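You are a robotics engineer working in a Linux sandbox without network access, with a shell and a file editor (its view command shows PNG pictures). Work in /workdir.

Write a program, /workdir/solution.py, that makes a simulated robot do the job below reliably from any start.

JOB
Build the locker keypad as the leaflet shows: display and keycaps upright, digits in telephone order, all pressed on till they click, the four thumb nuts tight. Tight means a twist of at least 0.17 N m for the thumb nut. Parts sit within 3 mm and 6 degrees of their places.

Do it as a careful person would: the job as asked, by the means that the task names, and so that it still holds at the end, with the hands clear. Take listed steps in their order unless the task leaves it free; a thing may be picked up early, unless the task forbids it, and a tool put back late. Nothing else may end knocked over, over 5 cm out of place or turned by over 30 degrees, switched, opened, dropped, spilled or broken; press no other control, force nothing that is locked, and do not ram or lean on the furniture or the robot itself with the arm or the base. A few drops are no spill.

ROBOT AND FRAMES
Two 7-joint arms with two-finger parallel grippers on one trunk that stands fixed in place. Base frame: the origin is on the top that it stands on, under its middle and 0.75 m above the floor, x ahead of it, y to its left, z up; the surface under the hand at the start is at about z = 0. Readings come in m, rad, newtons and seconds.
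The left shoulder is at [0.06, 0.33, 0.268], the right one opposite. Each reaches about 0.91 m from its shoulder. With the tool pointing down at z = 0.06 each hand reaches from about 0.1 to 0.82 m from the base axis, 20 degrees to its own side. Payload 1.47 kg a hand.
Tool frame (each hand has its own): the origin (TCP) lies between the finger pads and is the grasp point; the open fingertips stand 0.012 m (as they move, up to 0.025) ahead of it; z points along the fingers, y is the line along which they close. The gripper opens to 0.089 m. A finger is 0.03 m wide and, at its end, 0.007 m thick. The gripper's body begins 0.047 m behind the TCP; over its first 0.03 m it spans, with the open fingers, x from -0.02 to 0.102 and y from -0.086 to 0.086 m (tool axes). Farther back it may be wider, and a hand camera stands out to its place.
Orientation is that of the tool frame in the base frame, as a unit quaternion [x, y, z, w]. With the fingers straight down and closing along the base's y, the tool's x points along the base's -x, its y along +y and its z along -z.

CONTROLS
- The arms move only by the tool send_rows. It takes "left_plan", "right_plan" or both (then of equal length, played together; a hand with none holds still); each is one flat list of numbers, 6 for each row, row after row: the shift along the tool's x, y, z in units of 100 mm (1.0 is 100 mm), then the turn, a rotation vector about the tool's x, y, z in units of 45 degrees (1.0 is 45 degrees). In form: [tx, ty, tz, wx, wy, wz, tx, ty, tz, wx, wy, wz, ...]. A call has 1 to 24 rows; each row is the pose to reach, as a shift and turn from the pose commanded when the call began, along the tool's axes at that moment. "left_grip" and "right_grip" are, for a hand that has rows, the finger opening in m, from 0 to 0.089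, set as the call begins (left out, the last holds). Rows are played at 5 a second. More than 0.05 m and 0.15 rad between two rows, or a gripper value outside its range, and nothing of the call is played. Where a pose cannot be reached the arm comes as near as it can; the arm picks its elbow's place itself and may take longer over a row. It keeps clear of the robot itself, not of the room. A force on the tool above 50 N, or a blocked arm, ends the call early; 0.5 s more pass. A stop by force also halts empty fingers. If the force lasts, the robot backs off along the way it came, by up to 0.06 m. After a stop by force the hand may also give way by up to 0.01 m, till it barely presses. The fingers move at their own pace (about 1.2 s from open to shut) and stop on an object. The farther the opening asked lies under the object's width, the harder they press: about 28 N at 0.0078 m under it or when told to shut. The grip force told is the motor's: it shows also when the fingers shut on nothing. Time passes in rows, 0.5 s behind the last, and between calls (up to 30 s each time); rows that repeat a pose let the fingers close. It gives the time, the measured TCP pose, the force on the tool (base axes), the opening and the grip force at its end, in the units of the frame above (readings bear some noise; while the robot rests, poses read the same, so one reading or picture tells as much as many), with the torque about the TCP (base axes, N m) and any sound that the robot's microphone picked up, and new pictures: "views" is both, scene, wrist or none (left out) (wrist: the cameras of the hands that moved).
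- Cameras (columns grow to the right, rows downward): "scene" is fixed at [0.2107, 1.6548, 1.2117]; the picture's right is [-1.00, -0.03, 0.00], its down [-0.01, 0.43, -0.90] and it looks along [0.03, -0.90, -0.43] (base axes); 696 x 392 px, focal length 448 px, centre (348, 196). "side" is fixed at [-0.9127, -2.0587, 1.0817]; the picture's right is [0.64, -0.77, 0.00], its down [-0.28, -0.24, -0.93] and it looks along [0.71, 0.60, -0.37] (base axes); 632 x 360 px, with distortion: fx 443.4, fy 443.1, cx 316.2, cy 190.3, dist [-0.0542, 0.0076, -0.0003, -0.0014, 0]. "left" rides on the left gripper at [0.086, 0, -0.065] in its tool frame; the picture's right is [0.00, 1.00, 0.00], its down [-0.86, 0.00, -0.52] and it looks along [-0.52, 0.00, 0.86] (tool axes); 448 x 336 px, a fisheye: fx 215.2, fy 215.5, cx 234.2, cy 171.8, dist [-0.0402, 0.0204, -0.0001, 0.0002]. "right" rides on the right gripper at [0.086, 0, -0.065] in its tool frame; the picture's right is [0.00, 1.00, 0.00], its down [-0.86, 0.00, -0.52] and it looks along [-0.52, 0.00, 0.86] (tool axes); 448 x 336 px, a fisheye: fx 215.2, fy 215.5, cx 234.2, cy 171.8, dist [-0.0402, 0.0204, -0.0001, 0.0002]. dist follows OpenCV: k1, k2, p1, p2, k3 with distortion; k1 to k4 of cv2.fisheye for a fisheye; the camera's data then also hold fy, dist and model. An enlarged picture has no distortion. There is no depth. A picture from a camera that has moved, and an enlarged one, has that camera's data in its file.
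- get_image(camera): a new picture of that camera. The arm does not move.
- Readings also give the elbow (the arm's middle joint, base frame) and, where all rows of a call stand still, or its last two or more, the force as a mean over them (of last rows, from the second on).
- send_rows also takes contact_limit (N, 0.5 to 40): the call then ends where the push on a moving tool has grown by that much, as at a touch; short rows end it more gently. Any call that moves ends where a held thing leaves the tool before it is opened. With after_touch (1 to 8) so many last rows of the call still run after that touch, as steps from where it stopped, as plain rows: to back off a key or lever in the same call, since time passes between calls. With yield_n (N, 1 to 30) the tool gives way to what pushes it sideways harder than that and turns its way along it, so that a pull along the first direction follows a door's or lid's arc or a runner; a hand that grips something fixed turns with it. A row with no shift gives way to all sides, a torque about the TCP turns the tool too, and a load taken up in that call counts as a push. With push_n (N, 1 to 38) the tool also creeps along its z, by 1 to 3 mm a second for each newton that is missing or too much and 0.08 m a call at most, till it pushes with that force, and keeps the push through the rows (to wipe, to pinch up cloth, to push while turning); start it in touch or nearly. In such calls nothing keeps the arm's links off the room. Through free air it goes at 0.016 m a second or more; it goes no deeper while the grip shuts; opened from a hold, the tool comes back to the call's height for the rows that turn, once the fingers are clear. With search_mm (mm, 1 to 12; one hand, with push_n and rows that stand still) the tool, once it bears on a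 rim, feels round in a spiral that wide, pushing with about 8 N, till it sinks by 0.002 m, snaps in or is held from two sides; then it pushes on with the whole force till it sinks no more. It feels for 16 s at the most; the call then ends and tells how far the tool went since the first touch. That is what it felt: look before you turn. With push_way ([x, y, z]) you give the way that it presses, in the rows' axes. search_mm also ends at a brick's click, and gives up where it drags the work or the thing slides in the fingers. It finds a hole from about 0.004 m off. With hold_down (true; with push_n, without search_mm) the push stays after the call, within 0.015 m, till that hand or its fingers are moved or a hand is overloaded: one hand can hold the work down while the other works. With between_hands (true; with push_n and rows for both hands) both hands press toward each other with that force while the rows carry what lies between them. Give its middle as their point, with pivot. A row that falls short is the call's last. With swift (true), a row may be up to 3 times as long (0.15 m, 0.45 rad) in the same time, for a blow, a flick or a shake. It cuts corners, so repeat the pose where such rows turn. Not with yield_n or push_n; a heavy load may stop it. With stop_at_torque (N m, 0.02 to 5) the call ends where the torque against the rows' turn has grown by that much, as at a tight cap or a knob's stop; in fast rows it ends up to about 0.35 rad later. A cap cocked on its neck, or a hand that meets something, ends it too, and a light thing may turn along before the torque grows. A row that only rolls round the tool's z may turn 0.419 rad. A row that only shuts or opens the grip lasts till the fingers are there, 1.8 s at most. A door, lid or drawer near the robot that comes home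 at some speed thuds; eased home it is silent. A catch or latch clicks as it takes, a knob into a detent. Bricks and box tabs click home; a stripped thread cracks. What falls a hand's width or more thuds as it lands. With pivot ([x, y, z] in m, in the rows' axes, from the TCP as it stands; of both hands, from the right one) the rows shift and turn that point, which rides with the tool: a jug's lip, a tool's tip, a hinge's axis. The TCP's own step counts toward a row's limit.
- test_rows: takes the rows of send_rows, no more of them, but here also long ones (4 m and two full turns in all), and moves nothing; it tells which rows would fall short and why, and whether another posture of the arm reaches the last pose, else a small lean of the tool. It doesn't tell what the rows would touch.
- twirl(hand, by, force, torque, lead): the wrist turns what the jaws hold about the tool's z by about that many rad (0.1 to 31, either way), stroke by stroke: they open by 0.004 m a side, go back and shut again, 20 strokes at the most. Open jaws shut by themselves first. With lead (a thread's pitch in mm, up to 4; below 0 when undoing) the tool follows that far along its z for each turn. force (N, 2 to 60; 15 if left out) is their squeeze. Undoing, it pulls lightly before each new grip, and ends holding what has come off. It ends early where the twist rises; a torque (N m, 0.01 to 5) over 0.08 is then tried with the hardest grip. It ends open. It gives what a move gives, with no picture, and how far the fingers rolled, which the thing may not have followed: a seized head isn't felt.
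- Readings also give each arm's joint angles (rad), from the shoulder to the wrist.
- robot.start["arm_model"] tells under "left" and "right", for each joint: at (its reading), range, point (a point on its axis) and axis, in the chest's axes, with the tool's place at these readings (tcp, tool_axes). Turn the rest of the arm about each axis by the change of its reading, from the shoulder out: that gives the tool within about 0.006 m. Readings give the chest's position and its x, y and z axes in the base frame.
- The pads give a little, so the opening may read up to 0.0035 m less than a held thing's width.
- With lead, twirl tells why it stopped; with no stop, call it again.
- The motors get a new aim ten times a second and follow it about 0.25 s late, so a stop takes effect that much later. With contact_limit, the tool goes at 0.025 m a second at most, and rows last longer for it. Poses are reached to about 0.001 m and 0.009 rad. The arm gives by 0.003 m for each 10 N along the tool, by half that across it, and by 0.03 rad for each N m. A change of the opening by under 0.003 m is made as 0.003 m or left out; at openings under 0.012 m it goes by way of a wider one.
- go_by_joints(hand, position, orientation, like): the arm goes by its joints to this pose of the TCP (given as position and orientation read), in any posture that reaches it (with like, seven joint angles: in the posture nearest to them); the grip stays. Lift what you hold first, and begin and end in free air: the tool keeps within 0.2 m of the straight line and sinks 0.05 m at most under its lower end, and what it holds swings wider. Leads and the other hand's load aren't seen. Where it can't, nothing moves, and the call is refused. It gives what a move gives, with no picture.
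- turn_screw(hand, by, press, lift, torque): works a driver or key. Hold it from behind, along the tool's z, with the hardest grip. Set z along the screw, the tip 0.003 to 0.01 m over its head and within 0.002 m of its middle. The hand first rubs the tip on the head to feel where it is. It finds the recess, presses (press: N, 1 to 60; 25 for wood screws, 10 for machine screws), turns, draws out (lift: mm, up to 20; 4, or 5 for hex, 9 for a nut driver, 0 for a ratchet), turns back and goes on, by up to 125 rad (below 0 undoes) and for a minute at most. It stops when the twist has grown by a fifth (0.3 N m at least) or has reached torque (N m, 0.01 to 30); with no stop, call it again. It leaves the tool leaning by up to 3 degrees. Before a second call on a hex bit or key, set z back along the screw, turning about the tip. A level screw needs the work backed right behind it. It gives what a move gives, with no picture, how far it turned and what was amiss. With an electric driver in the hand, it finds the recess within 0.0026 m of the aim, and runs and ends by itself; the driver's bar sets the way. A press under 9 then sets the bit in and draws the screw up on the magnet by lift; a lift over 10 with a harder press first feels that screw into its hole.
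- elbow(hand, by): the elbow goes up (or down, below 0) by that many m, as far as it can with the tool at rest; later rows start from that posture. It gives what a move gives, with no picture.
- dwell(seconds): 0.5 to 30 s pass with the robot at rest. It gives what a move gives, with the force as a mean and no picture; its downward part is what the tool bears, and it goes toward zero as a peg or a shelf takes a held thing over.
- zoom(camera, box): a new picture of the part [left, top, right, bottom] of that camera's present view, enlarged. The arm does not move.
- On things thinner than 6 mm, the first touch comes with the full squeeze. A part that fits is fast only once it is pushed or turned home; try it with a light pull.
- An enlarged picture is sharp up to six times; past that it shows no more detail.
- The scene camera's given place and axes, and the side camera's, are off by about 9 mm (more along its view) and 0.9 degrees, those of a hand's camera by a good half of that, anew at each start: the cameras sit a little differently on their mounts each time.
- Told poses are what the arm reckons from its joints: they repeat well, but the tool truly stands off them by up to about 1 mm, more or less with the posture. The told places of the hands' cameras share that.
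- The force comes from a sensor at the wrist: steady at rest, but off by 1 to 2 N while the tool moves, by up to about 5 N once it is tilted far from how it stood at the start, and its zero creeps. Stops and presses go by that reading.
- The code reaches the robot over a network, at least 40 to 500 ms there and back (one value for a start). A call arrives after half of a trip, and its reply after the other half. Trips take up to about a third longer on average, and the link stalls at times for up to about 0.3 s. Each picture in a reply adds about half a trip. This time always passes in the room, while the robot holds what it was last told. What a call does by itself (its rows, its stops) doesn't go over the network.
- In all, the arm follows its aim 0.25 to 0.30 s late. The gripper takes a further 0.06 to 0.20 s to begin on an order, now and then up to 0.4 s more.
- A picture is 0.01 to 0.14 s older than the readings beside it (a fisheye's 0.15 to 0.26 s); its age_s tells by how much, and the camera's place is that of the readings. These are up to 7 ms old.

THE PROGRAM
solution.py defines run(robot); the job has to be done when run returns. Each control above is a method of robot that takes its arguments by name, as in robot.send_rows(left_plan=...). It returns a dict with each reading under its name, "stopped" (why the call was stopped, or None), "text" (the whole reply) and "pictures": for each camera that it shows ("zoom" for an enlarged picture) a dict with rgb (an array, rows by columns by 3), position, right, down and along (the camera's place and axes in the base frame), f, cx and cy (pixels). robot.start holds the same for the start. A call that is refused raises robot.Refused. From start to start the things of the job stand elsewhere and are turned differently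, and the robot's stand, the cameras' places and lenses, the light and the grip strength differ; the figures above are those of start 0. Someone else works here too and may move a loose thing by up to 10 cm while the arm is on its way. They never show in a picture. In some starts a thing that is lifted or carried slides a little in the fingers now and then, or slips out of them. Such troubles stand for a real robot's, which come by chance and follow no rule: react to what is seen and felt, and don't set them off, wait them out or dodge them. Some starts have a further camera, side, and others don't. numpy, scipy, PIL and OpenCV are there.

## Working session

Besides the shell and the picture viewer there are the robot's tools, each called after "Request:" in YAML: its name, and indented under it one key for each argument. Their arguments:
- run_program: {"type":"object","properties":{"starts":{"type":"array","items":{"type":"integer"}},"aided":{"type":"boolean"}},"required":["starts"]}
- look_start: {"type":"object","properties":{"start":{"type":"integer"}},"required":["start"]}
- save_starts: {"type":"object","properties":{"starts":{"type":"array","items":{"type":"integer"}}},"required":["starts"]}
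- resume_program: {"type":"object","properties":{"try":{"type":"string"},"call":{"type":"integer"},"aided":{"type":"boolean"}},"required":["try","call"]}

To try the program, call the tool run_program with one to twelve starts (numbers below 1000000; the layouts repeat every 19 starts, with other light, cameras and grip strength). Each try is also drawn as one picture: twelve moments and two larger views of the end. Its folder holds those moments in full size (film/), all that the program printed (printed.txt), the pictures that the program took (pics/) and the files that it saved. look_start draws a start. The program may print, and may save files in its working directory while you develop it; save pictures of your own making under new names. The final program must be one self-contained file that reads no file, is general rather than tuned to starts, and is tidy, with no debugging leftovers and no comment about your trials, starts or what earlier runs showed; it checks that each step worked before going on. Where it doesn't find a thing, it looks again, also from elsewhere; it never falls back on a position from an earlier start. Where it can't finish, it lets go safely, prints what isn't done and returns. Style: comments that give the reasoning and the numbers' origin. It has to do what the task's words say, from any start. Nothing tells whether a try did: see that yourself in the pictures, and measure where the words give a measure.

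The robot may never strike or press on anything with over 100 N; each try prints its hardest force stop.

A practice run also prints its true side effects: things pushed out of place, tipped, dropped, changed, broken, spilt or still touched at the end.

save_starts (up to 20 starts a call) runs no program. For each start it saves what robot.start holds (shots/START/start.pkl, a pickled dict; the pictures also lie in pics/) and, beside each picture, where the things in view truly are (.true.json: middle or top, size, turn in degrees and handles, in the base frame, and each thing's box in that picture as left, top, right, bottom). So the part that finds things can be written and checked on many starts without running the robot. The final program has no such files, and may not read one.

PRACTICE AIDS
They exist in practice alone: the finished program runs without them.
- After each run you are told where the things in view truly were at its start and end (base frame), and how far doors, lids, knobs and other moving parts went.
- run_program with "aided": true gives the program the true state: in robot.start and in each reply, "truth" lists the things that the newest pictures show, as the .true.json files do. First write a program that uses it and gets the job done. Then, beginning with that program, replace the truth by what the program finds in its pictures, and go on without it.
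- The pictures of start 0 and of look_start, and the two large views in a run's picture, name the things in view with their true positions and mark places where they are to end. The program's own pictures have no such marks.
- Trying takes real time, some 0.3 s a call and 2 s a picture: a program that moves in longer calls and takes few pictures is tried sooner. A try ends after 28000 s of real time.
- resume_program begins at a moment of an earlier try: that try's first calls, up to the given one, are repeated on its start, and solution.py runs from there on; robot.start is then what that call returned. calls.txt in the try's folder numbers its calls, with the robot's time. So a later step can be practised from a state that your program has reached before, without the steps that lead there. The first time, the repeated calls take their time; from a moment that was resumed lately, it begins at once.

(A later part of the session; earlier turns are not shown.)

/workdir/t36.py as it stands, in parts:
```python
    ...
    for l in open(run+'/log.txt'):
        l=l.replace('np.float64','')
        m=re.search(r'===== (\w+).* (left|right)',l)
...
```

```bash
cd /workdir; sed 's/np.float64//g' runs/037_start66/log.txt | awk '/^\[214 /{f=1} /^\[234 /{f=0} /^\[280 /{f=1} /^\[295 /{f=0} f' | cut -c1-230
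```

```text
[214 374 836]    rel (0.25 -0.87 17.25 | yaw 0.21 lean -0.30 0.05) [-0.4, 0.2, -0.5] 0
[215 376 839]    rel (0.36 -1.13 11.15 | yaw 0.21 lean -0.30 0.05) [-0.2, 0.2, 0.5] 0
[216 387 858]    rel (-7.75 -9.94 4.05 | yaw 0.11 lean 0.01 0.33) [-1.0, 0.1, 1.1] 0
[216 387 858]    rel (-7.75 -9.94 4.05 | yaw 0.11 lean 0.01 0.33) [-1.0, 0.1, 1.1] 0
roll t 394.8 left [495.4 132.7  69.3] F [-0.5, 1.3, -0.1] M [-0.04, -0.09, 0.01] open 0.0259 gf 15.3 STOP stopped in row 9 (left hand): the torque grew by the amount asked; the commanded pose is n 
roll t 396.9 left [496.  131.8  70.3] F [1.7, -2.1, -0.7] M [-0.07, -0.12, -0.02] open 0.0343 gf 1.2  
twirl t 405.1 left [491.8 140.8  73. ] F [-2.69, 0.73, 0.57] M [-0.08, -0.06, 0.02] open 0.0377 gf 0.1  {'fingers rolled': 1.501, 'strokes': 2}
[222 405 881] turned 1.7533183201391187
roll t 407.9 left [491.9 140.9  73.3] F [-0.4, 0.6, 0.2] M [-0.08, -0.06, 0.02] open 0.0336 gf 0.0  
roll t 414.9 left [489.3 144.7  72.7] F [-1.0, -2.1, 0.2] M [-0.05, -0.05, -0.02] open 0.0281 gf 21.7 STOP stopped in row 6 (left hand): the torque grew by the amount asked; the commanded pose is n 
roll t 416.7 left [489.  145.2  72.8] F [-0.1, 0.1, -0.1] M [-0.02, -0.01, 0.02] open 0.0336 gf 0.1  
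twirl t 426.2 left [488.7 145.4  72.8] F [0.53, 0.26, 0.43] M [-0.05, -0.05, 0.01] open 0.0276 gf 28.0 STOP the jaws are shut, and hold nothing {'fingers rolled': 0.0, 'strokes': 0}
[226 426 921] turned 2.538904023090202
roll t 428.5 left [488.3 145.4  73.2] F [-0.3, 0.1, -0.1] M [-0.03, -0.06, 0.02] open 0.0341 gf 0.1  
roll t 431.1 left [491.3 151.3  73.8] F [1.2, 0.6, 0.2] M [-0.09, -0.11, 0.03] open 0.0235 gf 14.1 STOP stopped in row 6 (left hand): the torque grew by the amount asked; the commanded pose is n 
roll t 433.2 left [490.8 151.   73.3] F [-0.4, -0.4, -0.4] M [0.04, -0.05, 0.01] open 0.0343 gf 0.0  
twirl t 448.1 left [501.8 147.   76.7] F [-0.13, 0.91, -0.02] M [-0.11, -0.04, 0.01] open 0.0367 gf 0.0  {'fingers rolled': 1.501, 'strokes': 2}
[230 448 951] turned 3.1305089847226224
roll t 450.4 left [502.  147.3  76.7] F [-0.5, 0.7, 0.3] M [-0.11, -0.08, 0.01] open 0.0341 gf 0.1  
roll t 453.4 left [503.3 147.8  77.2] F [2.2, 1.4, 1.1] M [-0.05, -0.16, 0.03] open 0.024 gf 17.3  
roll t 456.2 left [502.  147.6  76.1] F [-0.5, 0.8, 0.0] M [-0.13, -0.08, 0.01] open 0.0343 gf 0.1  
roll t 459.3 left [502.2 147.1  76.1] F [-0.2, 0.4, 0.1] M [-0.06, -0.02, 0.02] open 0.0204 gf 0.1  
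[280 543 1091]    rel (0.35 0.35 16.65 | yaw 0.05 lean -0.12 -0.11) [-0.6, 0.6, -0.1] 0
[281 546 1097]    rel (0.40 -0.28 11.13 | yaw 0.06 lean 0.00 0.28) [-0.4, 0.6, 0.5] 0
[282 553 1110]    rel (-5.47 -2.65 6.34 | yaw -0.19 lean -0.28 0.08) [-0.3, 0.7, 1.1] 0
[282 553 1110]    rel (-5.47 -2.65 6.34 | yaw -0.19 lean -0.28 0.08) [-0.3, 0.7, 1.1] 0
roll t 562.9 left [503.5 134.4  71.7] F [-6.2, -1.7, 7.2] M [-0.12, 0.1, 0.07] open 0.0245 gf 15.6  
roll t 566.5 left [506.8 137.4  70. ] F [-0.2, 1.1, 0.2] M [-0.17, -0.03, 0.02] open 0.0343 gf 0.0  
roll t 570.2 left [502.  134.2  72.9] F [-1.2, 1.0, 1.7] M [-0.05, -0.08, 0.02] open 0.0245 gf 15.8 STOP stopped in row 9 (left hand): the torque grew by the amount asked; the commanded pose is n 
roll t 572.5 left [502.  133.5  73.3] F [-0.6, 0.8, 0.5] M [-0.13, -0.09, 0.02] open 0.0336 gf 0.1  
twirl t 580.4 left [497.2 134.3  76.3] F [-0.93, 0.85, 1.09] M [-0.12, -0.05, 0.02] open 0.0379 gf 0.1  {'fingers rolled': 1.501, 'strokes': 2}
[292 580 1147] turned 4.467102505295216
roll t 583.2 left [497.  133.6  75.8] F [-0.4, 0.5, 0.2] M [-0.09, -0.06, 0.02] open 0.0341 gf 0.0  
roll t 585.5 left [498.3 132.3  80.3] F [-0.2, 0.6, 0.5] M [-0.1, -0.05, 0.02] open 0.0168 gf 0.1 STOP stopped in row 4 (left hand): the held thing left the tool; the commanded pose is now the  
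[294 586 1152] TROUBLE a thumb nut does not run down its stud 
Looking anew, as a thumb nut does not run down its stud.
[317 611 1188] find big keypad (367.17 77.71 9.92 | yaw -0.69 lean -0.00 0.00) 0.58
[317 611 1189] find big keypad (265.44 78.81 9.20 | yaw 179.22 lean -0.00 0.01) 0.4
[317 611 1189] find big keypad (452.37 76.84 8.70 | yaw -0.55 lean -0.00 -0.00) 0.37
[317 611 1197] survey (200.67 80.20 12.00 | yaw -0.03 lean 0.01 -0.00) [('k', [542.0, -385.0]), ('k', [254.0, -384.0]), ('k', [228.0, -326.0]), ('k', [167.0, 24.0]), ('k', [175.0, -368.0]), ('k', [560.0, -178.0]), ('k', [265.0, -2
[317 611 1197] ===== thumb nut left (183.45 270.32 16.00 | yaw -0.62 lean 0.00 0.00)
[323 630 1217]    elbow
[324 631 1219] examine thumb nut (180.91 270.89 9.66 | yaw 11.03 lean 0.57 0.56) 0.67 2
[324 631 1219]    way up [(2.21), (1.13)] [(0.91), (0.74)]
[324 631 1220] stud (137, 66) left [ -2.9 127.1]
[324 631 1223] grips [(9.3), (9.4), (9.5), (10.4), (10.8), (11.0), (12.1), (12.3)]
[326 638 1229] grip (181.72 271.01 33.05 | yaw 11.03 lean 28.71 -147.23) lean 30 hold (-11.0 0.0 20.6 | p 30.0 r 0.0) 0.0396 strain 0
[327 638 1231] last look (180.91 270.85 9.62 | yaw 11.03 lean 0.01 -0.00) 0.75
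[330 644 1238] gripped 0.0247 [-0.02  0.39  0.93]
[332 646 1243] hold (-11.0 0.0 21.6 | p 30.0 r 0.0) -> (-12.0 -0.0 22.5 | p 28.9 r -0.3) 0.83
[332 646 1244]    way up [(0.41), (0.63)] [(0.9), (0.81)]
[332 646 1244] DOUBT
[334 651 1252] set down (430.18 468.91 43.50 | yaw 60.00 lean 134.23 -77.50) lean 25 part (430.89 470.07 18.09 | yaw -111.76 lean -158.44 76.86) drop 0
[344 665 1271] examine thumb nut (431.48 470.40 21.64 | yaw 16.73 lean -0.31 0.07) 0.8 2
[344 665 1271]    way up [(2.46), (1.75)] [(0.96), (0.78)]
[344 665 1271] stud (137, 66) left [ -2.9 127.1]
[344 665 1272] grips [(0.1), (0.1), (0.1), (0.2), (0.4), (0.5), (0.6), (0.7)]
[346 668 1274] grip (431.49 470.42 42.25 | yaw -146.31 lean 0.00 0.00) lean 0 hold (0.0 0.0 20.6 | p 0.0 r 0.0) 0.0396 strain 0
[347 668 1277] last look (431.46 470.40 21.51 | yaw 16.67 lean 0.00 -0.00) 0.95
[350 673 1283] gripped 0.0247 [-0.75 -0.05 -0.34]
[352 676 1289] hold (-0.7 0.0 20.3 | p 0.0 r 0.0) -> (-0.9 -0.1 20.2 | p -0.2 r -0.4) 1.0
[352 676 1289]    way up [(1.74), (0.68)] [(1.0), (0.82)]
[355 680 1298] hold (-0.9 -0.1 20.2 | p -0.2 r -0.4) -> (-0.7 -0.2 19.7 | p -0.3 r -0.5) 1.0
[357 680 1303] keypad (366.88 79.21 12.00 | yaw -0.59 lean 0.00 -0.00) 0.77
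[362 689 1319]    rel (-0.25 0.19 15.73 | yaw 0.16 lean 0.09 0.19) [-0.7, 1.2, -0.4] 0
[363 691 1323]    rel (-0.87 0.01 11.73 | yaw 0.16 lean 0.09 0.19) [0.1, 0.9, 1.1] 0
[364 699 1349]    rel (-3.48 2.42 4.72 | yaw 0.06 lean -0.54 0.55) [0.9, 0.3, 0.9] 0
[364 699 1349]    rel (-3.48 2.42 4.72 | yaw 0.06 lean -0.54 0.55) [0.9, 0.3, 0.9] 0
roll t 708.0 left [500.2 144.6  68.8] F [1.9, 0.3, -2.3] M [-0.19, -0.04, -0.01] open 0.0245 gf 17.2  
roll t 711.7 left [500.3 144.5  69.3] F [-0.5, 1.1, 0.5] M [-0.16, -0.08, 0.02] open 0.0336 gf 0.0  
roll t 715.1 left [500.  144.7  68.8] F [-1.9, 1.7, 0.5] M [-0.17, 0.0, 0.03] open 0.0247 gf 16.3  
roll t 718.2 left [500.8 144.9  69.9] F [-0.2, 0.6, 0.1] M [-0.09, -0.02, 0.0] open 0.0336 gf 0.2  
roll t 722.6 left [500.5 144.5  69. ] F [0.6, 0.6, 0.2] M [-0.18, -0.05, 0.0] open 0.0235 gf 18.1  
roll t 726.3 left [500.5 144.1  69.3] F [-0.3, 1.0, 0.4] M [-0.15, -0.04, 0.02] open 0.0341 gf 0.0  
roll t 729.8 left [499.8 144.4  69. ] F [-2.7, 1.5, 0.3] M [-0.15, -0.04, 0.05] open 0.0247 gf 16.5  
roll t 732.8 left [500.8 144.2  69.7] F [-0.3, 0.7, 0.4] M [-0.1, -0.05, 0.03] open 0.0341 gf 0.0  
roll t 737.3 left [500.2 144.8  68.9] F [1.5, 0.1, -2.1] M [-0.15, -0.07, -0.01] open 0.0245 gf 16.8  
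roll t 740.4 left [500.7 144.7  70.3] F [-0.8, 0.9, 0.2] M [-0.15, -0.09, 0.02] open 0.0336 gf 0.0  
roll t 744.5 left [499.8 144.7  69.9] F [-2.9, 1.8, 0.5] M [-0.11, 0.02, 0.04] open 0.0245 gf 16.3  
roll t 748.1 left [500.2 144.6  69.8] F [-0.6, 0.9, 0.3] M [-0.13, -0.08, 0.03] open 0.0343 gf 0.1  
roll t 752.2 left [500.3 144.6  69.2] F [-0.5, 0.9, 0.3] M [-0.08, -0.09, 0.04] open 0.0247 gf 18.1  
roll t 755.2 left [500.7 144.9  69.7] F [-0.6, 0.8, 0.2] M [-0.14, -0.08, 0.02] open 0.0341 gf 0.0  
roll t 759.7 left [500.1 144.4  68.9] F [0.4, 0.5, 0.5] M [-0.11, -0.05, 0.0] open 0.024 gf 18.2  
roll t 763.3 left [500.4 144.5  69.3] F [-0.6, 0.7, 0.3] M [-0.11, -0.1, 0.02] open 0.0341 gf 0.0  
roll t 767.4 left [500.3 144.5  68.8] F [1.2, 0.5, 0.5] M [-0.17, -0.12, 0.0] open 0.0247 gf 17.6  
roll t 771.2 left [500.7 144.   69.4] F [-0.3, 0.8, 0.5] M [-0.13, -0.04, 0.02] open 0.0336 gf 0.1  
roll t 774.3 left [499.7 144.7  69.2] F [-3.0, 1.1, 1.3] M [-0.12, 0.04, 0.02] open 0.0247 gf 15.6  
roll t 777.1 left [500.8 144.6  69.2] F [-0.5, 0.5, 0.4] M [-0.07, -0.07, 0.01] open 0.0341 gf 0.0  
roll t 780.6 left [500.3 144.5  69.6] F [-0.4, 1.1, 0.5] M [-0.08, -0.02, 0.02] open 0.024 gf 18.5  
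roll t 783.6 left [500.6 144.7  70. ] F [-0.2, 0.7, 0.1] M [-0.11, -0.02, 0.0] open 0.0336 gf 0.0  
roll t 787.1 left [499.9 144.4  69.3] F [-3.3, 1.5, 1.2] M [-0.09, -0.05, 0.02] open 0.0247 gf 16.1  
roll t 790.2 left [500.2 144.4  69.5] F [-0.3, 0.7, 0.1] M [-0.12, -0.05, 0.01] open 0.0343 gf 0.1  
roll t 794.0 left [500.4 144.7  68.9] F [1.3, 0.1, -1.8] M [-0.09, -0.06, -0.01] open 0.024 gf 17.0  
roll t 797.6 left [500.5 144.4  69.7] F [-0.4, 0.9, 0.3] M [-0.13, -0.06, 0.02] open 0.0343 gf 0.0  
roll t 800.9 left [500.2 144.5  69.2] F [-0.3, 1.0, 0.4] M [-0.08, -0.07, 0.02] open 0.0247 gf 18.5  
roll t 804.0 left [500.9 144.8  70.1] F [-0.3, 0.4, 0.5] M [-0.07, -0.05, 0.02] open 0.0341 gf 0.2  
roll t 807.6 left [500.  144.5  69.4] F [-2.5, 1.9, 1.7] M [-0.14, 0.01, 0.04] open 0.0247 gf 16.4  
roll t 810.7 left [500.2 144.8  69.1] F [-0.6, 0.8, 0.3] M [-0.13, -0.08, 0.01] open 0.0341 gf 0.0  
roll t 813.9 left [500.1 144.7  69.1] F [-2.8, 1.4, 1.1] M [-0.06, -0.04, 0.03] open 0.024 gf 18.0  
roll t 817.0 left [500.7 144.7  69.4] F [-0.5, 0.6, 0.3] M [-0.1, -0.06, 0.01] open 0.0343 gf 0.0  
roll t 820.0 left [500.2 144.6  69.3] F [-0.4, 0.7, 0.4] M [-0.08, -0.01, -0.02] open 0.0245 gf 14.4 STOP stopped in row 9 (left hand): the torque grew by the amount asked; the commanded pose is n 
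roll t 822.2 left [500.2 144.   69.2] F [-0.4, 0.8, 0.5] M [-0.14, -0.05, 0.01] open 0.0336 gf 0.1  
twirl t 835.7 left [499.8 144.2  69. ] F [-0.25, 0.57, 0.19] M [-0.11, -0.04, 0.02] open 0.036 gf 0.1 STOP the twist at the wrist rose to the torque asked for {'fingers rolled': 0.349, 'strokes': 2}
[402 836 1690] turned 38.01178500113276
[403 838 1693] CHECKPOINT 403 5 rss 222 cpu 138
[403 838 1693] ===== thumb nut left (165.99 223.78 9.71 | yaw -2.07 lean -0.07 -0.14)
[409 844 1703] examine thumb nut (165.73 224.11 8.78 | yaw -5.91 lean 0.74 0.16) 0.66 2
[409 844 1703]    way up [(2.36), (1.39)] [(0.89), (0.72)]
[409 844 1703] stud (137, -66) left [-15.66 134.34]
[409 844 1704] grips [(9.0), (9.1), (9.1), (9.2), (10.0), (10.5), (11.9), (11.9)]
[411 849 1709] grip (173.77 223.24 30.99 | yaw -5.88 lean -16.39 -159.16) lean 20 hold (-0.0 0.0 23.6 | p 20.0 r 0.0) 0.0401 strain 0.011
[412 849 1710] last look (165.89 223.95 9.12 | yaw -5.88 lean -0.00 0.00) 0.92
[415 855 1717] gripped 0.024 [-0.06  0.22  0.17]
[417 857 1723] hold (-0.1 0.0 23.8 | p 20.0 r 0.0) -> (0.1 -0.1 23.3 | p 20.6 r -0.1) 0.95
[417 857 1723]    way up [(1.13), (1.02)] [(0.98), (0.91)]
[419 862 1732] set down (414.72 257.09 43.45 | yaw 60.00 lean 138.56 -80.00) lean 20 part (410.76 250.08 21.56 | yaw 60.00 lean 0.58 -0.19) drop 0
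[429 876 1754] examine thumb nut (410.96 249.66 21.33 | yaw 4.48 lean -0.52 0.96) 0.83 2
[429 876 1754]    way up [(2.33), (1.55)] [(1.0), (0.84)]
[429 876 1754] stud (137, -66) left [-15.66 134.34]
[429 876 1754] grips [(0.1), (0.1), (0.1), (0.2), (0.3), (0.4), (0.5), (0.6)]
[431 880 1757] grip (410.97 249.64 41.93 | yaw -36.87 lean 0.00 0.00) lean 0 hold (0.0 0.0 20.6 | p 0.0 r 0.0) 0.0403 strain 0
[432 880 1759] last look (411.07 249.71 21.44 | yaw 4.52 lean 0.00 0.01) 0.98
[435 886 1765] gripped 0.0247 [-0.34 -0.19 -0.17]
[437 888 1770] hold (-0.3 0.0 20.5 | p 0.0 r 0.0) -> (-0.4 -0.2 20.7 | p 0.4 r 0.3) 1.0
[437 888 1770]    way up [(1.9), (0.77)] [(1.0), (0.91)]
[440 893 1780] hold (-0.4 -0.2 20.7 | p 0.4 r 0.3) -> (-0.4 -0.2 20.7 | p 0.1 r 0.3) 0.97
[442 893 1784] keypad (366.59 79.00 11.99 | yaw -0.49 lean 0.00 -0.00) 0.76
[445 899 1792]    rel (0.01 -0.28 17.07 | yaw -0.16 lean -0.01 -0.13) [-0.3, 0.4, 0.0] 0
[446 902 1797]    rel (0.34 -0.38 10.77 | yaw -0.10 lean 0.08 0.00) [-0.2, 0.7, 0.5] 0
[447 910 1821]    rel (-2.23 2.83 5.08 | yaw -0.26 lean -0.43 -0.44) [-0.3, 1.0, 1.0] 0
[447 910 1821]    rel (-2.23 2.83 5.08 | yaw -0.26 lean -0.43 -0.44) [-0.3, 1.0, 1.0] 0
roll t 918.4 left [499.5  12.9  68.8] F [-2.3, -1.1, 0.4] M [-0.15, -0.04, 0.04] open 0.0235 gf 18.7  
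roll t 921.6 left [499.9  13.7  69.6] F [0.0, 0.6, 0.3] M [-0.09, 0.01, 0.02] open 0.0341 gf 0.0  
roll t 924.9 left [500.3  12.8  69. ] F [-0.3, -2.2, 0.6] M [-0.04, -0.05, 0.05] open 0.024 gf 16.8  
roll t 927.9 left [500.   14.1  69.1] F [0.0, 0.9, 0.4] M [-0.14, 0.0, 0.02] open 0.0341 gf 0.1  
roll t 931.4 left [499.3  12.8  69. ] F [-2.1, -1.4, 0.3] M [-0.11, -0.05, 0.04] open 0.0245 gf 17.7  
roll t 934.4 left [501.1  14.5  69.6] F [0.0, 0.9, 0.3] M [-0.13, -0.01, 0.01] open 0.0336 gf 0.1  
roll t 937.9 left [499.3  12.8  69. ] F [-2.2, -0.8, 0.2] M [-0.14, -0.04, 0.04] open 0.0247 gf 16.0  
roll t 941.1 left [500.7  14.3  69.6] F [-0.1, 0.5, 0.2] M [-0.09, -0.01, 0.01] open 0.0341 gf 0.1  
roll t 944.4 left [499.3  13.   69. ] F [-2.6, -0.3, 0.9] M [-0.09, -0.02, 0.02] open 0.0247 gf 16.6  
roll t 947.6 left [500.5  14.2  69.9] F [-0.3, 1.0, 0.6] M [-0.15, -0.05, 0.01] open 0.0341 gf 0.1  
roll t 950.9 left [499.2  13.1  69.2] F [-2.6, -0.2, 1.0] M [-0.15, -0.03, 0.02] open 0.0247 gf 17.6  
roll t 954.1 left [499.9  13.8  69.3] F [-0.2, 0.7, 0.5] M [-0.11, -0.04, 0.03] open 0.0336 gf 0.0  
roll t 957.1 left [499.6  13.   69. ] F [-2.7, -0.9, 0.7] M [-0.12, -0.12, 0.03] open 0.024 gf 18.3  
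roll t 960.4 left [500.1  14.   69.5] F [-0.1, 0.7, 0.7] M [-0.1, -0.02, 0.02] open 0.0341 gf 0.1  
roll t 963.9 left [499.4  12.9  68.5] F [-1.8, -1.4, 0.3] M [-0.16, 0.02, 0.04] open 0.024 gf 17.7  
roll t 967.1 left [500.7  14.2  69.7] F [0.0, 1.0, 0.7] M [-0.16, 0.0, 0.02] open 0.0341 gf 0.0  
roll t 970.7 left [499.2  13.3  69.1] F [-2.5, -1.6, 1.3] M [-0.05, -0.06, 0.04] open 0.0245 gf 17.5  
roll t 974.2 left [500.1  13.6  69.6] F [-0.3, 1.0, 0.3] M [-0.15, -0.04, 0.01] open 0.0336 gf 0.1  
roll t 977.5 left [499.5  13.2  69.1] F [-2.8, -1.1, 1.3] M [-0.05, -0.07, 0.04] open 0.0247 gf 16.2  
roll t 980.5 left [500.   13.5  69.4] F [-1.1, 0.6, 0.5] M [-0.09, -0.15, 0.03] open 0.0341 gf 0.1  
roll t 983.8 left [499.2  12.9  69.3] F [-2.6, -1.3, 0.9] M [-0.07, -0.02, 0.03] open 0.0247 gf 15.9  
roll t 986.8 left [500.5  14.1  69.6] F [-0.7, 0.6, 0.8] M [-0.11, -0.09, 0.01] open 0.0341 gf 0.0  
roll t 990.3 left [499.1  13.1  68.8] F [-1.4, -1.6, 0.5] M [-0.15, -0.05, 0.03] open 0.0247 gf 17.7  
roll t 993.5 left [500.   14.1  69.2] F [0.3, 0.2, 0.6] M [-0.05, 0.05, 0.02] open 0.0341 gf 0.1  
roll t 996.5 left [499.7  12.7  68.7] F [0.2, -2.4, 0.8] M [-0.11, -0.11, 0.03] open 0.024 gf 18.5  
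roll t 999.6 left [500.4  14.2  69.4] F [-0.5, 0.3, 0.2] M [-0.07, -0.09, 0.01] open 0.0343 gf 0.1  
roll t 1003.1 left [499.3  13.   69.1] F [-2.8, -0.9, 0.9] M [-0.16, -0.07, 0.03] open 0.024 gf 17.3  
roll t 1006.4 left [500.1  13.8  69.1] F [-0.3, 0.9, 0.2] M [-0.14, -0.03, 0.01] open 0.0343 gf 0.0  
roll t 1009.3 left [500.4  14.1  69.4] F [-1.4, 0.9, 0.6] M [-0.14, -0.12, -0.1] open 0.024 gf 16.8 STOP stopped in row 9 (left hand): the torque grew by the amount asked; the commanded pose is n 
roll t 1011.4 left [500.5  14.   69.7] F [-0.4, 0.7, 0.5] M [-0.1, -0.05, 0.02] open 0.0343 gf 0.0  
twirl t 1025.4 left [500.3  13.5  69.7] F [-0.41, 0.67, 0.59] M [-0.15, -0.07, 0.02] open 0.0379 gf 0.1 STOP the twist at the wrist rose to the torque asked for {'fingers rolled': 0.175, 'strokes': 2}
[481 1025 2082] turned 38.28958658006826
[482 1028 2085] CHECKPOINT 482 6 rss 222 cpu 143
[482 1028 2085] ===== keycap right (403.00 -307.73 16.00 | yaw 50.70 lean 0.00 0.00)
[485 1032 2093]    elbow
[491 1040 2103] examine keycap (402.73 -307.41 18.93 | yaw 50.66 lean -1.49 0.40) 0.72 2
[491 1040 2103]    read 0 0.94 (402.73 -307.41 18.93 | yaw -129.34 lean -1.49 0.40)
[491 1040 2103]    again 0 0.92 1.0 (402.69 -307.34 19.20 | yaw -129.19 lean 0.26 0.07)
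[491 1040 2105] grips [(0.2), (0.7), (0.7), (1.2), (1.3), (1.3), (1.7), (1.8)]
[493 1045 2110] grip (402.65 -307.39 43.30 | yaw -129.19 lean -139.38 113.65) lean 0 hold (0.0 0.0 24.1 | p 0.0 r 0.0) 0.0437 strain 0
[494 1045 2111] last look (402.65 -307.34 19.19 | yaw -129.20 lean 0.33 0.08) 0.99
[497 1051 2117] gripped 0.0281 [-0.38  0.2   0.21]
[499 1053 2123] hold (-0.4 0.0 24.3 | p 0.0 r 0.0) -> (-0.7 0.2 23.6 | p 0.5 r 0.1) 0.97
[499 1053 2123]    in hand 0 0.97
[502 1060 2135] hold (-0.7 0.2 23.6 | p 0.5 r 0.1) -> (0.1 -0.6 24.1 | p 0.8 r 0.1) 0.97
[504 1060 2139] keypad (366.37 77.85 11.97 | yaw -0.51 lean -0.00 -0.01) 0.83
[504 1060 2139]    board (-0.37 0.74 -0.01 | yaw -0.05 lean 0.00 -0.00) 0.53
[506 1065 2145]    rel (-0.11 -0.07 11.43 | yaw 0.19 lean -0.09 0.20) [1.0, 0.2, -0.4] 0
[507 1068 2151]    rel (-0.21 0.23 4.23 | yaw 0.19 lean -0.09 0.20) [0.1, 0.0, -0.7] 0
[508 1072 2162]    rel (-0.96 0.42 0.02 | yaw 0.19 lean -0.09 -0.14) [-1.5, -0.6, -0.1] 1
[508 1072 2162]    rel (-0.96 0.42 0.02 | yaw 0.19 lean -0.09 -0.14) [-1.5, -0.6, -0.1] 1
[509 1075 2169]    rel (-1.32 0.26 -1.08 | yaw 0.19 lean 0.26 -0.48) [-1.5, -0.7, 18.4] 1
[511 1080 2178] CHECKPOINT 511 7 rss 222 cpu 147
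[511 1080 2178] ===== keycap right (264.61 -227.81 16.00 | yaw 131.70 lean 0.00 0.00)
[517 1086 2188] examine keycap (266.41 -229.10 19.16 | yaw 40.16 lean -3.23 -0.96) 0.82 2
[517 1086 2188]    read K 0.9 (266.41 -229.10 19.16 | yaw 40.16 lean -3.23 -0.96)
[517 1086 2189]    again K 0.89 0.97 (266.40 -229.18 19.63 | yaw 39.79 lean -0.54 0.66)
[517 1086 2189] grips [(0.9), (1.0), (1.4), (2.0), (2.5), (2.8), (2.8), (3.7)]
[519 1090 2193] grip (266.40 -229.18 43.73 | yaw -50.21 lean -138.30 -115.19) lean 0 hold (0.0 0.0 24.1 | p 0.0 r 0.0) 0.0439 strain 0.01
[520 1090 2194] last look (266.61 -229.15 19.57 | yaw 39.73 lean -0.20 -0.11) 0.96
[523 1096 2201] gripped 0.0281 [ 0.17 -0.51 -0.27]
[525 1098 2206] hold (0.2 0.0 23.8 | p 0.0 r 0.0) -> (-0.0 -0.6 23.7 | p -0.1 r 0.6) 0.91
[525 1098 2207]    in hand K 0.95
[528 1103 2216] hold (-0.0 -0.6 23.7 | p -0.1 r 0.6) -> (-0.2 -0.4 23.8 | p -0.1 r 0.7) 0.92
[530 1103 2220] keypad (366.94 77.89 11.88 | yaw -0.49 lean 0.00 -0.01) 0.81
[530 1103 2220]    board (0.29 0.17 -0.01 | yaw -0.01 lean 0.00 -0.00) 0.75
[532 1108 2227]    rel (-0.02 -0.00 11.14 | yaw -0.00 lean 0.06 -0.15) [0.5, -0.3, -0.2] 0
[533 1110 2231]    rel (0.27 0.20 6.54 | yaw -0.00 lean 0.06 -0.15) [0.7, 0.2, 0.7] 0
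[534 1115 2245]    rel (-3.66 -0.00 -0.66 | yaw 0.08 lean -0.35 -0.07) [0.1, -0.5, 0.3] 1
[534 1115 2245]    rel (-3.66 -0.00 -0.66 | yaw 0.08 lean -0.35 -0.07) [0.1, -0.5, 0.3] 1
[535 1117 2252]    rel (-3.43 0.30 -0.76 | yaw -0.00 lean -0.10 -0.15) [-1.3, -1.6, 18.3] 1
[537 1121 2259] CHECKPOINT 537 8 rss 222 cpu 150
[537 1121 2259] ===== keycap right (254.28 -383.77 16.00 | yaw -18.83 lean 0.00 0.00)
[541 1126 2267]    reach a good view 3 False 1
[543 1131 2273] examine keycap (254.78 -382.12 14.15 | yaw -109.45 lean 26.94 -1.13) 0.68 2
[543 1131 2273]    read 4 0.86 (254.78 -382.12 14.15 | yaw -19.45 lean 26.94 -1.13)
[543 1131 2274]    again 4 0.86 0.99 (254.79 -382.11 14.17 | yaw -19.29 lean 27.07 -0.89)
[543 1131 2275] grips [(1.1), (1.3), (1.4), (1.7), (1.7), (2.1), (2.2), (3.3)]
[544 1131 2277]    reach grip the keycap 2 False 1
[545 1138 2281] grip (255.80 -389.39 37.11 | yaw -55.56 lean -160.67 -22.37) lean 18 hold (0.0 0.0 24.1 | p -10.0 r 0.0) 0.0439 strain 0
[546 1138 2283] last look (254.94 -382.08 14.34 | yaw -19.22 lean 27.32 -0.67) 1.0
[549 1143 2290] gripped 0.0281 [ 0.23 -0.68 -0.21]
[551 1146 2296] hold (0.2 0.0 23.9 | p -10.0 r 0.0) -> (-0.3 -0.3 23.6 | p -8.6 r 0.8) 0.99
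[551 1146 2296]    in hand 4 0.95
[554 1153 2311] hold (-0.3 -0.3 23.6 | p -8.6 r 0.8) -> (-0.6 -0.6 23.8 | p -8.5 r 1.0) 1.0
[556 1153 2315] keypad (367.01 78.26 12.03 | yaw -0.49 lean -0.00 -0.01) 0.74
[556 1153 2315]    board (-0.44 0.07 -0.01 | yaw -0.04 lean -0.00 -0.00) 0.61
[558 1158 2322]    rel (0.24 0.01 10.86 | yaw 0.22 lean -0.04 0.16) [0.5, 0.3, 0.2] 0
[559 1161 2328]    rel (-0.57 0.41 5.26 | yaw 0.22 lean -0.04 0.16) [-0.6, -0.4, 0.8] 0
[560 1165 2343]    rel (-2.56 -1.54 -0.61 | yaw -0.19 lean -0.36 0.13) [-0.8, -0.5, -0.2] 1
[560 1165 2343]    rel (-2.56 -1.54 -0.61 | yaw -0.19 lean -0.36 0.13) [-0.8, -0.5, -0.2] 1
[561 1167 2351]    rel (-2.56 -1.41 -0.86 | yaw -0.17 lean 0.22 -0.11) [-1.0, -0.8, 18.2] 1
[563 1171 2358] CHECKPOINT 563 9 rss 222 cpu 154
[563 1171 2358] ===== keycap right (472.05 -286.31 16.00 | yaw -10.38 lean 0.00 0.00)
[569 1179 2370] examine keycap (469.28 -286.51 18.71 | yaw 76.15 lean 0.02 4.05) 0.71 2
[569 1179 2370]    read 5 0.9 (469.28 -286.51 18.71 | yaw 166.15 lean 0.02 4.05)
[569 1179 2370]    again 5 0.9 0.99 (469.51 -286.58 18.84 | yaw 166.03 lean -0.53 -0.25)
[569 1179 2371] grips [(0.1), (0.4), (0.6), (1.5), (1.5), (1.6), (1.6), (4.0)]
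[571 1183 2374] grip (469.36 -286.54 42.94 | yaw 166.03 lean 43.37 174.31) lean 0 hold (0.0 0.0 24.1 | p 0.0 r 0.0) 0.0444 strain 0
[572 1183 2376] last look (469.50 -286.68 18.98 | yaw 166.02 lean -0.45 -0.43) 1.0
[575 1189 2383] gripped 0.0281 [-0.16  0.32 -0.08]
[577 1191 2388] hold (-0.2 0.0 24.0 | p 0.0 r 0.0) -> (-1.0 1.0 24.3 | p 0.9 r 0.2) 0.91
[577 1191 2388]    in hand 5 0.95
[580 1200 2404] DROP c (357.60 89.26 100.66 | yaw -0.47 lean 0.04 0.22)
[582 1203 2408] TROUBLE dropped on purpose 
Looking anew, as dropped on purpose.
[605 1230 2451] find big keypad (366.91 78.63 10.58 | yaw -0.38 lean -0.00 0.00) 0.54
[605 1230 2452] find big keypad (453.36 77.77 8.68 | yaw -0.47 lean -0.00 -0.00) 0.28
[605 1230 2452] find big keypad (258.07 78.95 10.44 | yaw -179.63 lean -0.00 0.00) 0.21
[605 1230 2458] survey (200.67 80.20 12.00 | yaw -0.03 lean 0.01 -0.00) [('k', [542.0, -385.0]), ('k', [228.0, -327.0]), ('k', [169.0, 24.0]), ('k', [175.0, -368.0]), ('k', [554.0, -316.0]), ('k', [561.0, -172.0]), ('k', [201.0, -
[605 1230 2458] ===== keycap right (480.49 -225.70 16.00 | yaw 47.75 lean 0.00 0.00)
[613 1251 2482] examine keycap (477.99 -226.69 18.63 | yaw 51.17 lean -1.20 -1.80) 0.71 2
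[613 1251 2482]    read 9 0.92 (477.99 -226.69 18.63 | yaw 51.17 lean -1.20 -1.80)
[613 1251 2482]    again 9 0.92 0.99 (477.88 -226.59 19.01 | yaw 51.18 lean 0.13 0.09)
[613 1251 2482] grips [(0.1), (0.4), (0.8), (1.2), (1.2), (1.3), (1.4), (1.4)]
[615 1254 2486] grip (477.93 -226.62 43.11 | yaw -38.82 lean -112.75 -140.12) lean 0 hold (0.0 0.0 24.1 | p 0.0 r 0.0) 0.0439 strain 0
[616 1254 2487] last look (477.85 -226.61 19.29 | yaw 51.14 lean 0.11 0.20) 0.99
[619 1260 2494] gripped 0.0281 [ 0.11 -0.28  0.21]
[621 1262 2500] hold (0.1 0.0 24.3 | p 0.0 r 0.0) -> (0.6 -0.6 23.4 | p 0.1 r 0.4) 0.92
[621 1262 2500]    in hand 9 0.96
[624 1268 2510] hold (0.6 -0.6 23.4 | p 0.1 r 0.4) -> (-0.6 -0.4 24.1 | p 0.7 r 0.3) 0.92
[626 1268 2515] keypad (367.03 77.86 11.91 | yaw -0.47 lean 0.00 -0.01) 0.81
[626 1268 2515]    board (0.43 -0.03 -0.00 | yaw 0.01 lean 0.00 0.00) 0.59
[629 1275 2523]    rel (-0.04 -0.31 10.64 | yaw -0.09 lean 0.03 0.10) [0.7, 0.0, -0.3] 0
[630 1277 2527]    rel (0.26 -0.11 6.14 | yaw -0.09 lean 0.03 0.10) [0.9, 0.0, 0.5] 0
[631 1282 2543]    rel (-4.07 -0.55 -0.66 | yaw 0.07 lean -0.45 -0.07) [0.4, 0.1, 0.6] 1
[631 1282 2543]    rel (-4.07 -0.55 -0.66 | yaw 0.07 lean -0.45 -0.07) [0.4, 0.1, 0.6] 1
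[632 1284 2550]    rel (-3.90 -0.38 -0.76 | yaw -0.10 lean -0.29 -0.23) [-0.6, -1.9, 20.3] 1
[634 1288 2559] CHECKPOINT 634 10 rss 222 cpu 171
[634 1288 2559] ===== keycap right (228.41 -327.41 16.00 | yaw -171.97 lean 0.00 0.00)
[640 1297 2572] examine keycap (229.93 -325.56 18.12 | yaw 95.92 lean -1.26 0.29) 0.76 2
[640 1297 2572]    read C 0.88 (229.93 -325.56 18.12 | yaw -84.08 lean -1.26 0.29)
[640 1297 2573]    again C 0.88 0.99 (230.05 -325.58 18.73 | yaw -84.37 lean -0.26 0.97)
[640 1297 2574] grips [(2.9), (7.3), (8.0), (8.9), (11.4), (11.7), (11.9), (12.2)]
[642 1301 2578] grip (234.62 -325.13 42.38 | yaw -174.37 lean 16.59 -168.20) lean 11 hold (0.0 0.0 24.1 | p -10.0 r 0.0) 0.0439 strain 0.018
[643 1301 2579] last look (230.03 -325.74 18.93 | yaw -84.55 lean -0.04 0.94) 0.94
[646 1307 2586] gripped 0.0281 [-0.26 -0.45  0.57]
[648 1309 2592] hold (-0.3 0.0 24.7 | p -10.0 r 0.0) -> (-1.2 0.5 24.7 | p -10.7 r 0.0) 0.98
[648 1309 2592]    in hand C 0.88
[651 1316 2606] hold (-1.2 0.5 24.7 | p -10.7 r 0.0) -> (0.4 -0.3 23.4 | p -10.5 r -0.4) 0.84
[653 1316 2610] keypad (367.04 78.34 12.08 | yaw -0.54 lean -0.00 -0.01) 0.75
[653 1316 2610]    board (-0.28 -0.19 0.00 | yaw 0.00 lean 0.00 -0.00) 0.52
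[655 1321 2617]    rel (-0.21 -0.11 11.35 | yaw 0.10 lean 0.17 -0.04) [0.3, 0.9, 0.3] 0
[656 1323 2622]    rel (-0.02 0.39 7.15 | yaw 0.10 lean 0.17 -0.04) [-0.1, 0.4, 1.3] 0
[657 1329 2643]    rel (-3.42 1.13 1.29 | yaw 0.16 lean -0.40 0.21) [-0.4, -0.1, 1.4] 0
[657 1329 2643]    rel (-3.42 1.13 1.29 | yaw 0.16 lean -0.40 0.21) [-0.4, -0.1, 1.4] 0
[658 1332 2652]    rel (-3.35 0.77 -0.03 | yaw 0.09 lean -0.07 0.04) [-2.0, 0.0, 19.2] 1
[660 1336 2659] CHECKPOINT 660 11 rss 222 cpu 174
[662 1340 2664] END 11 174.089508214
```

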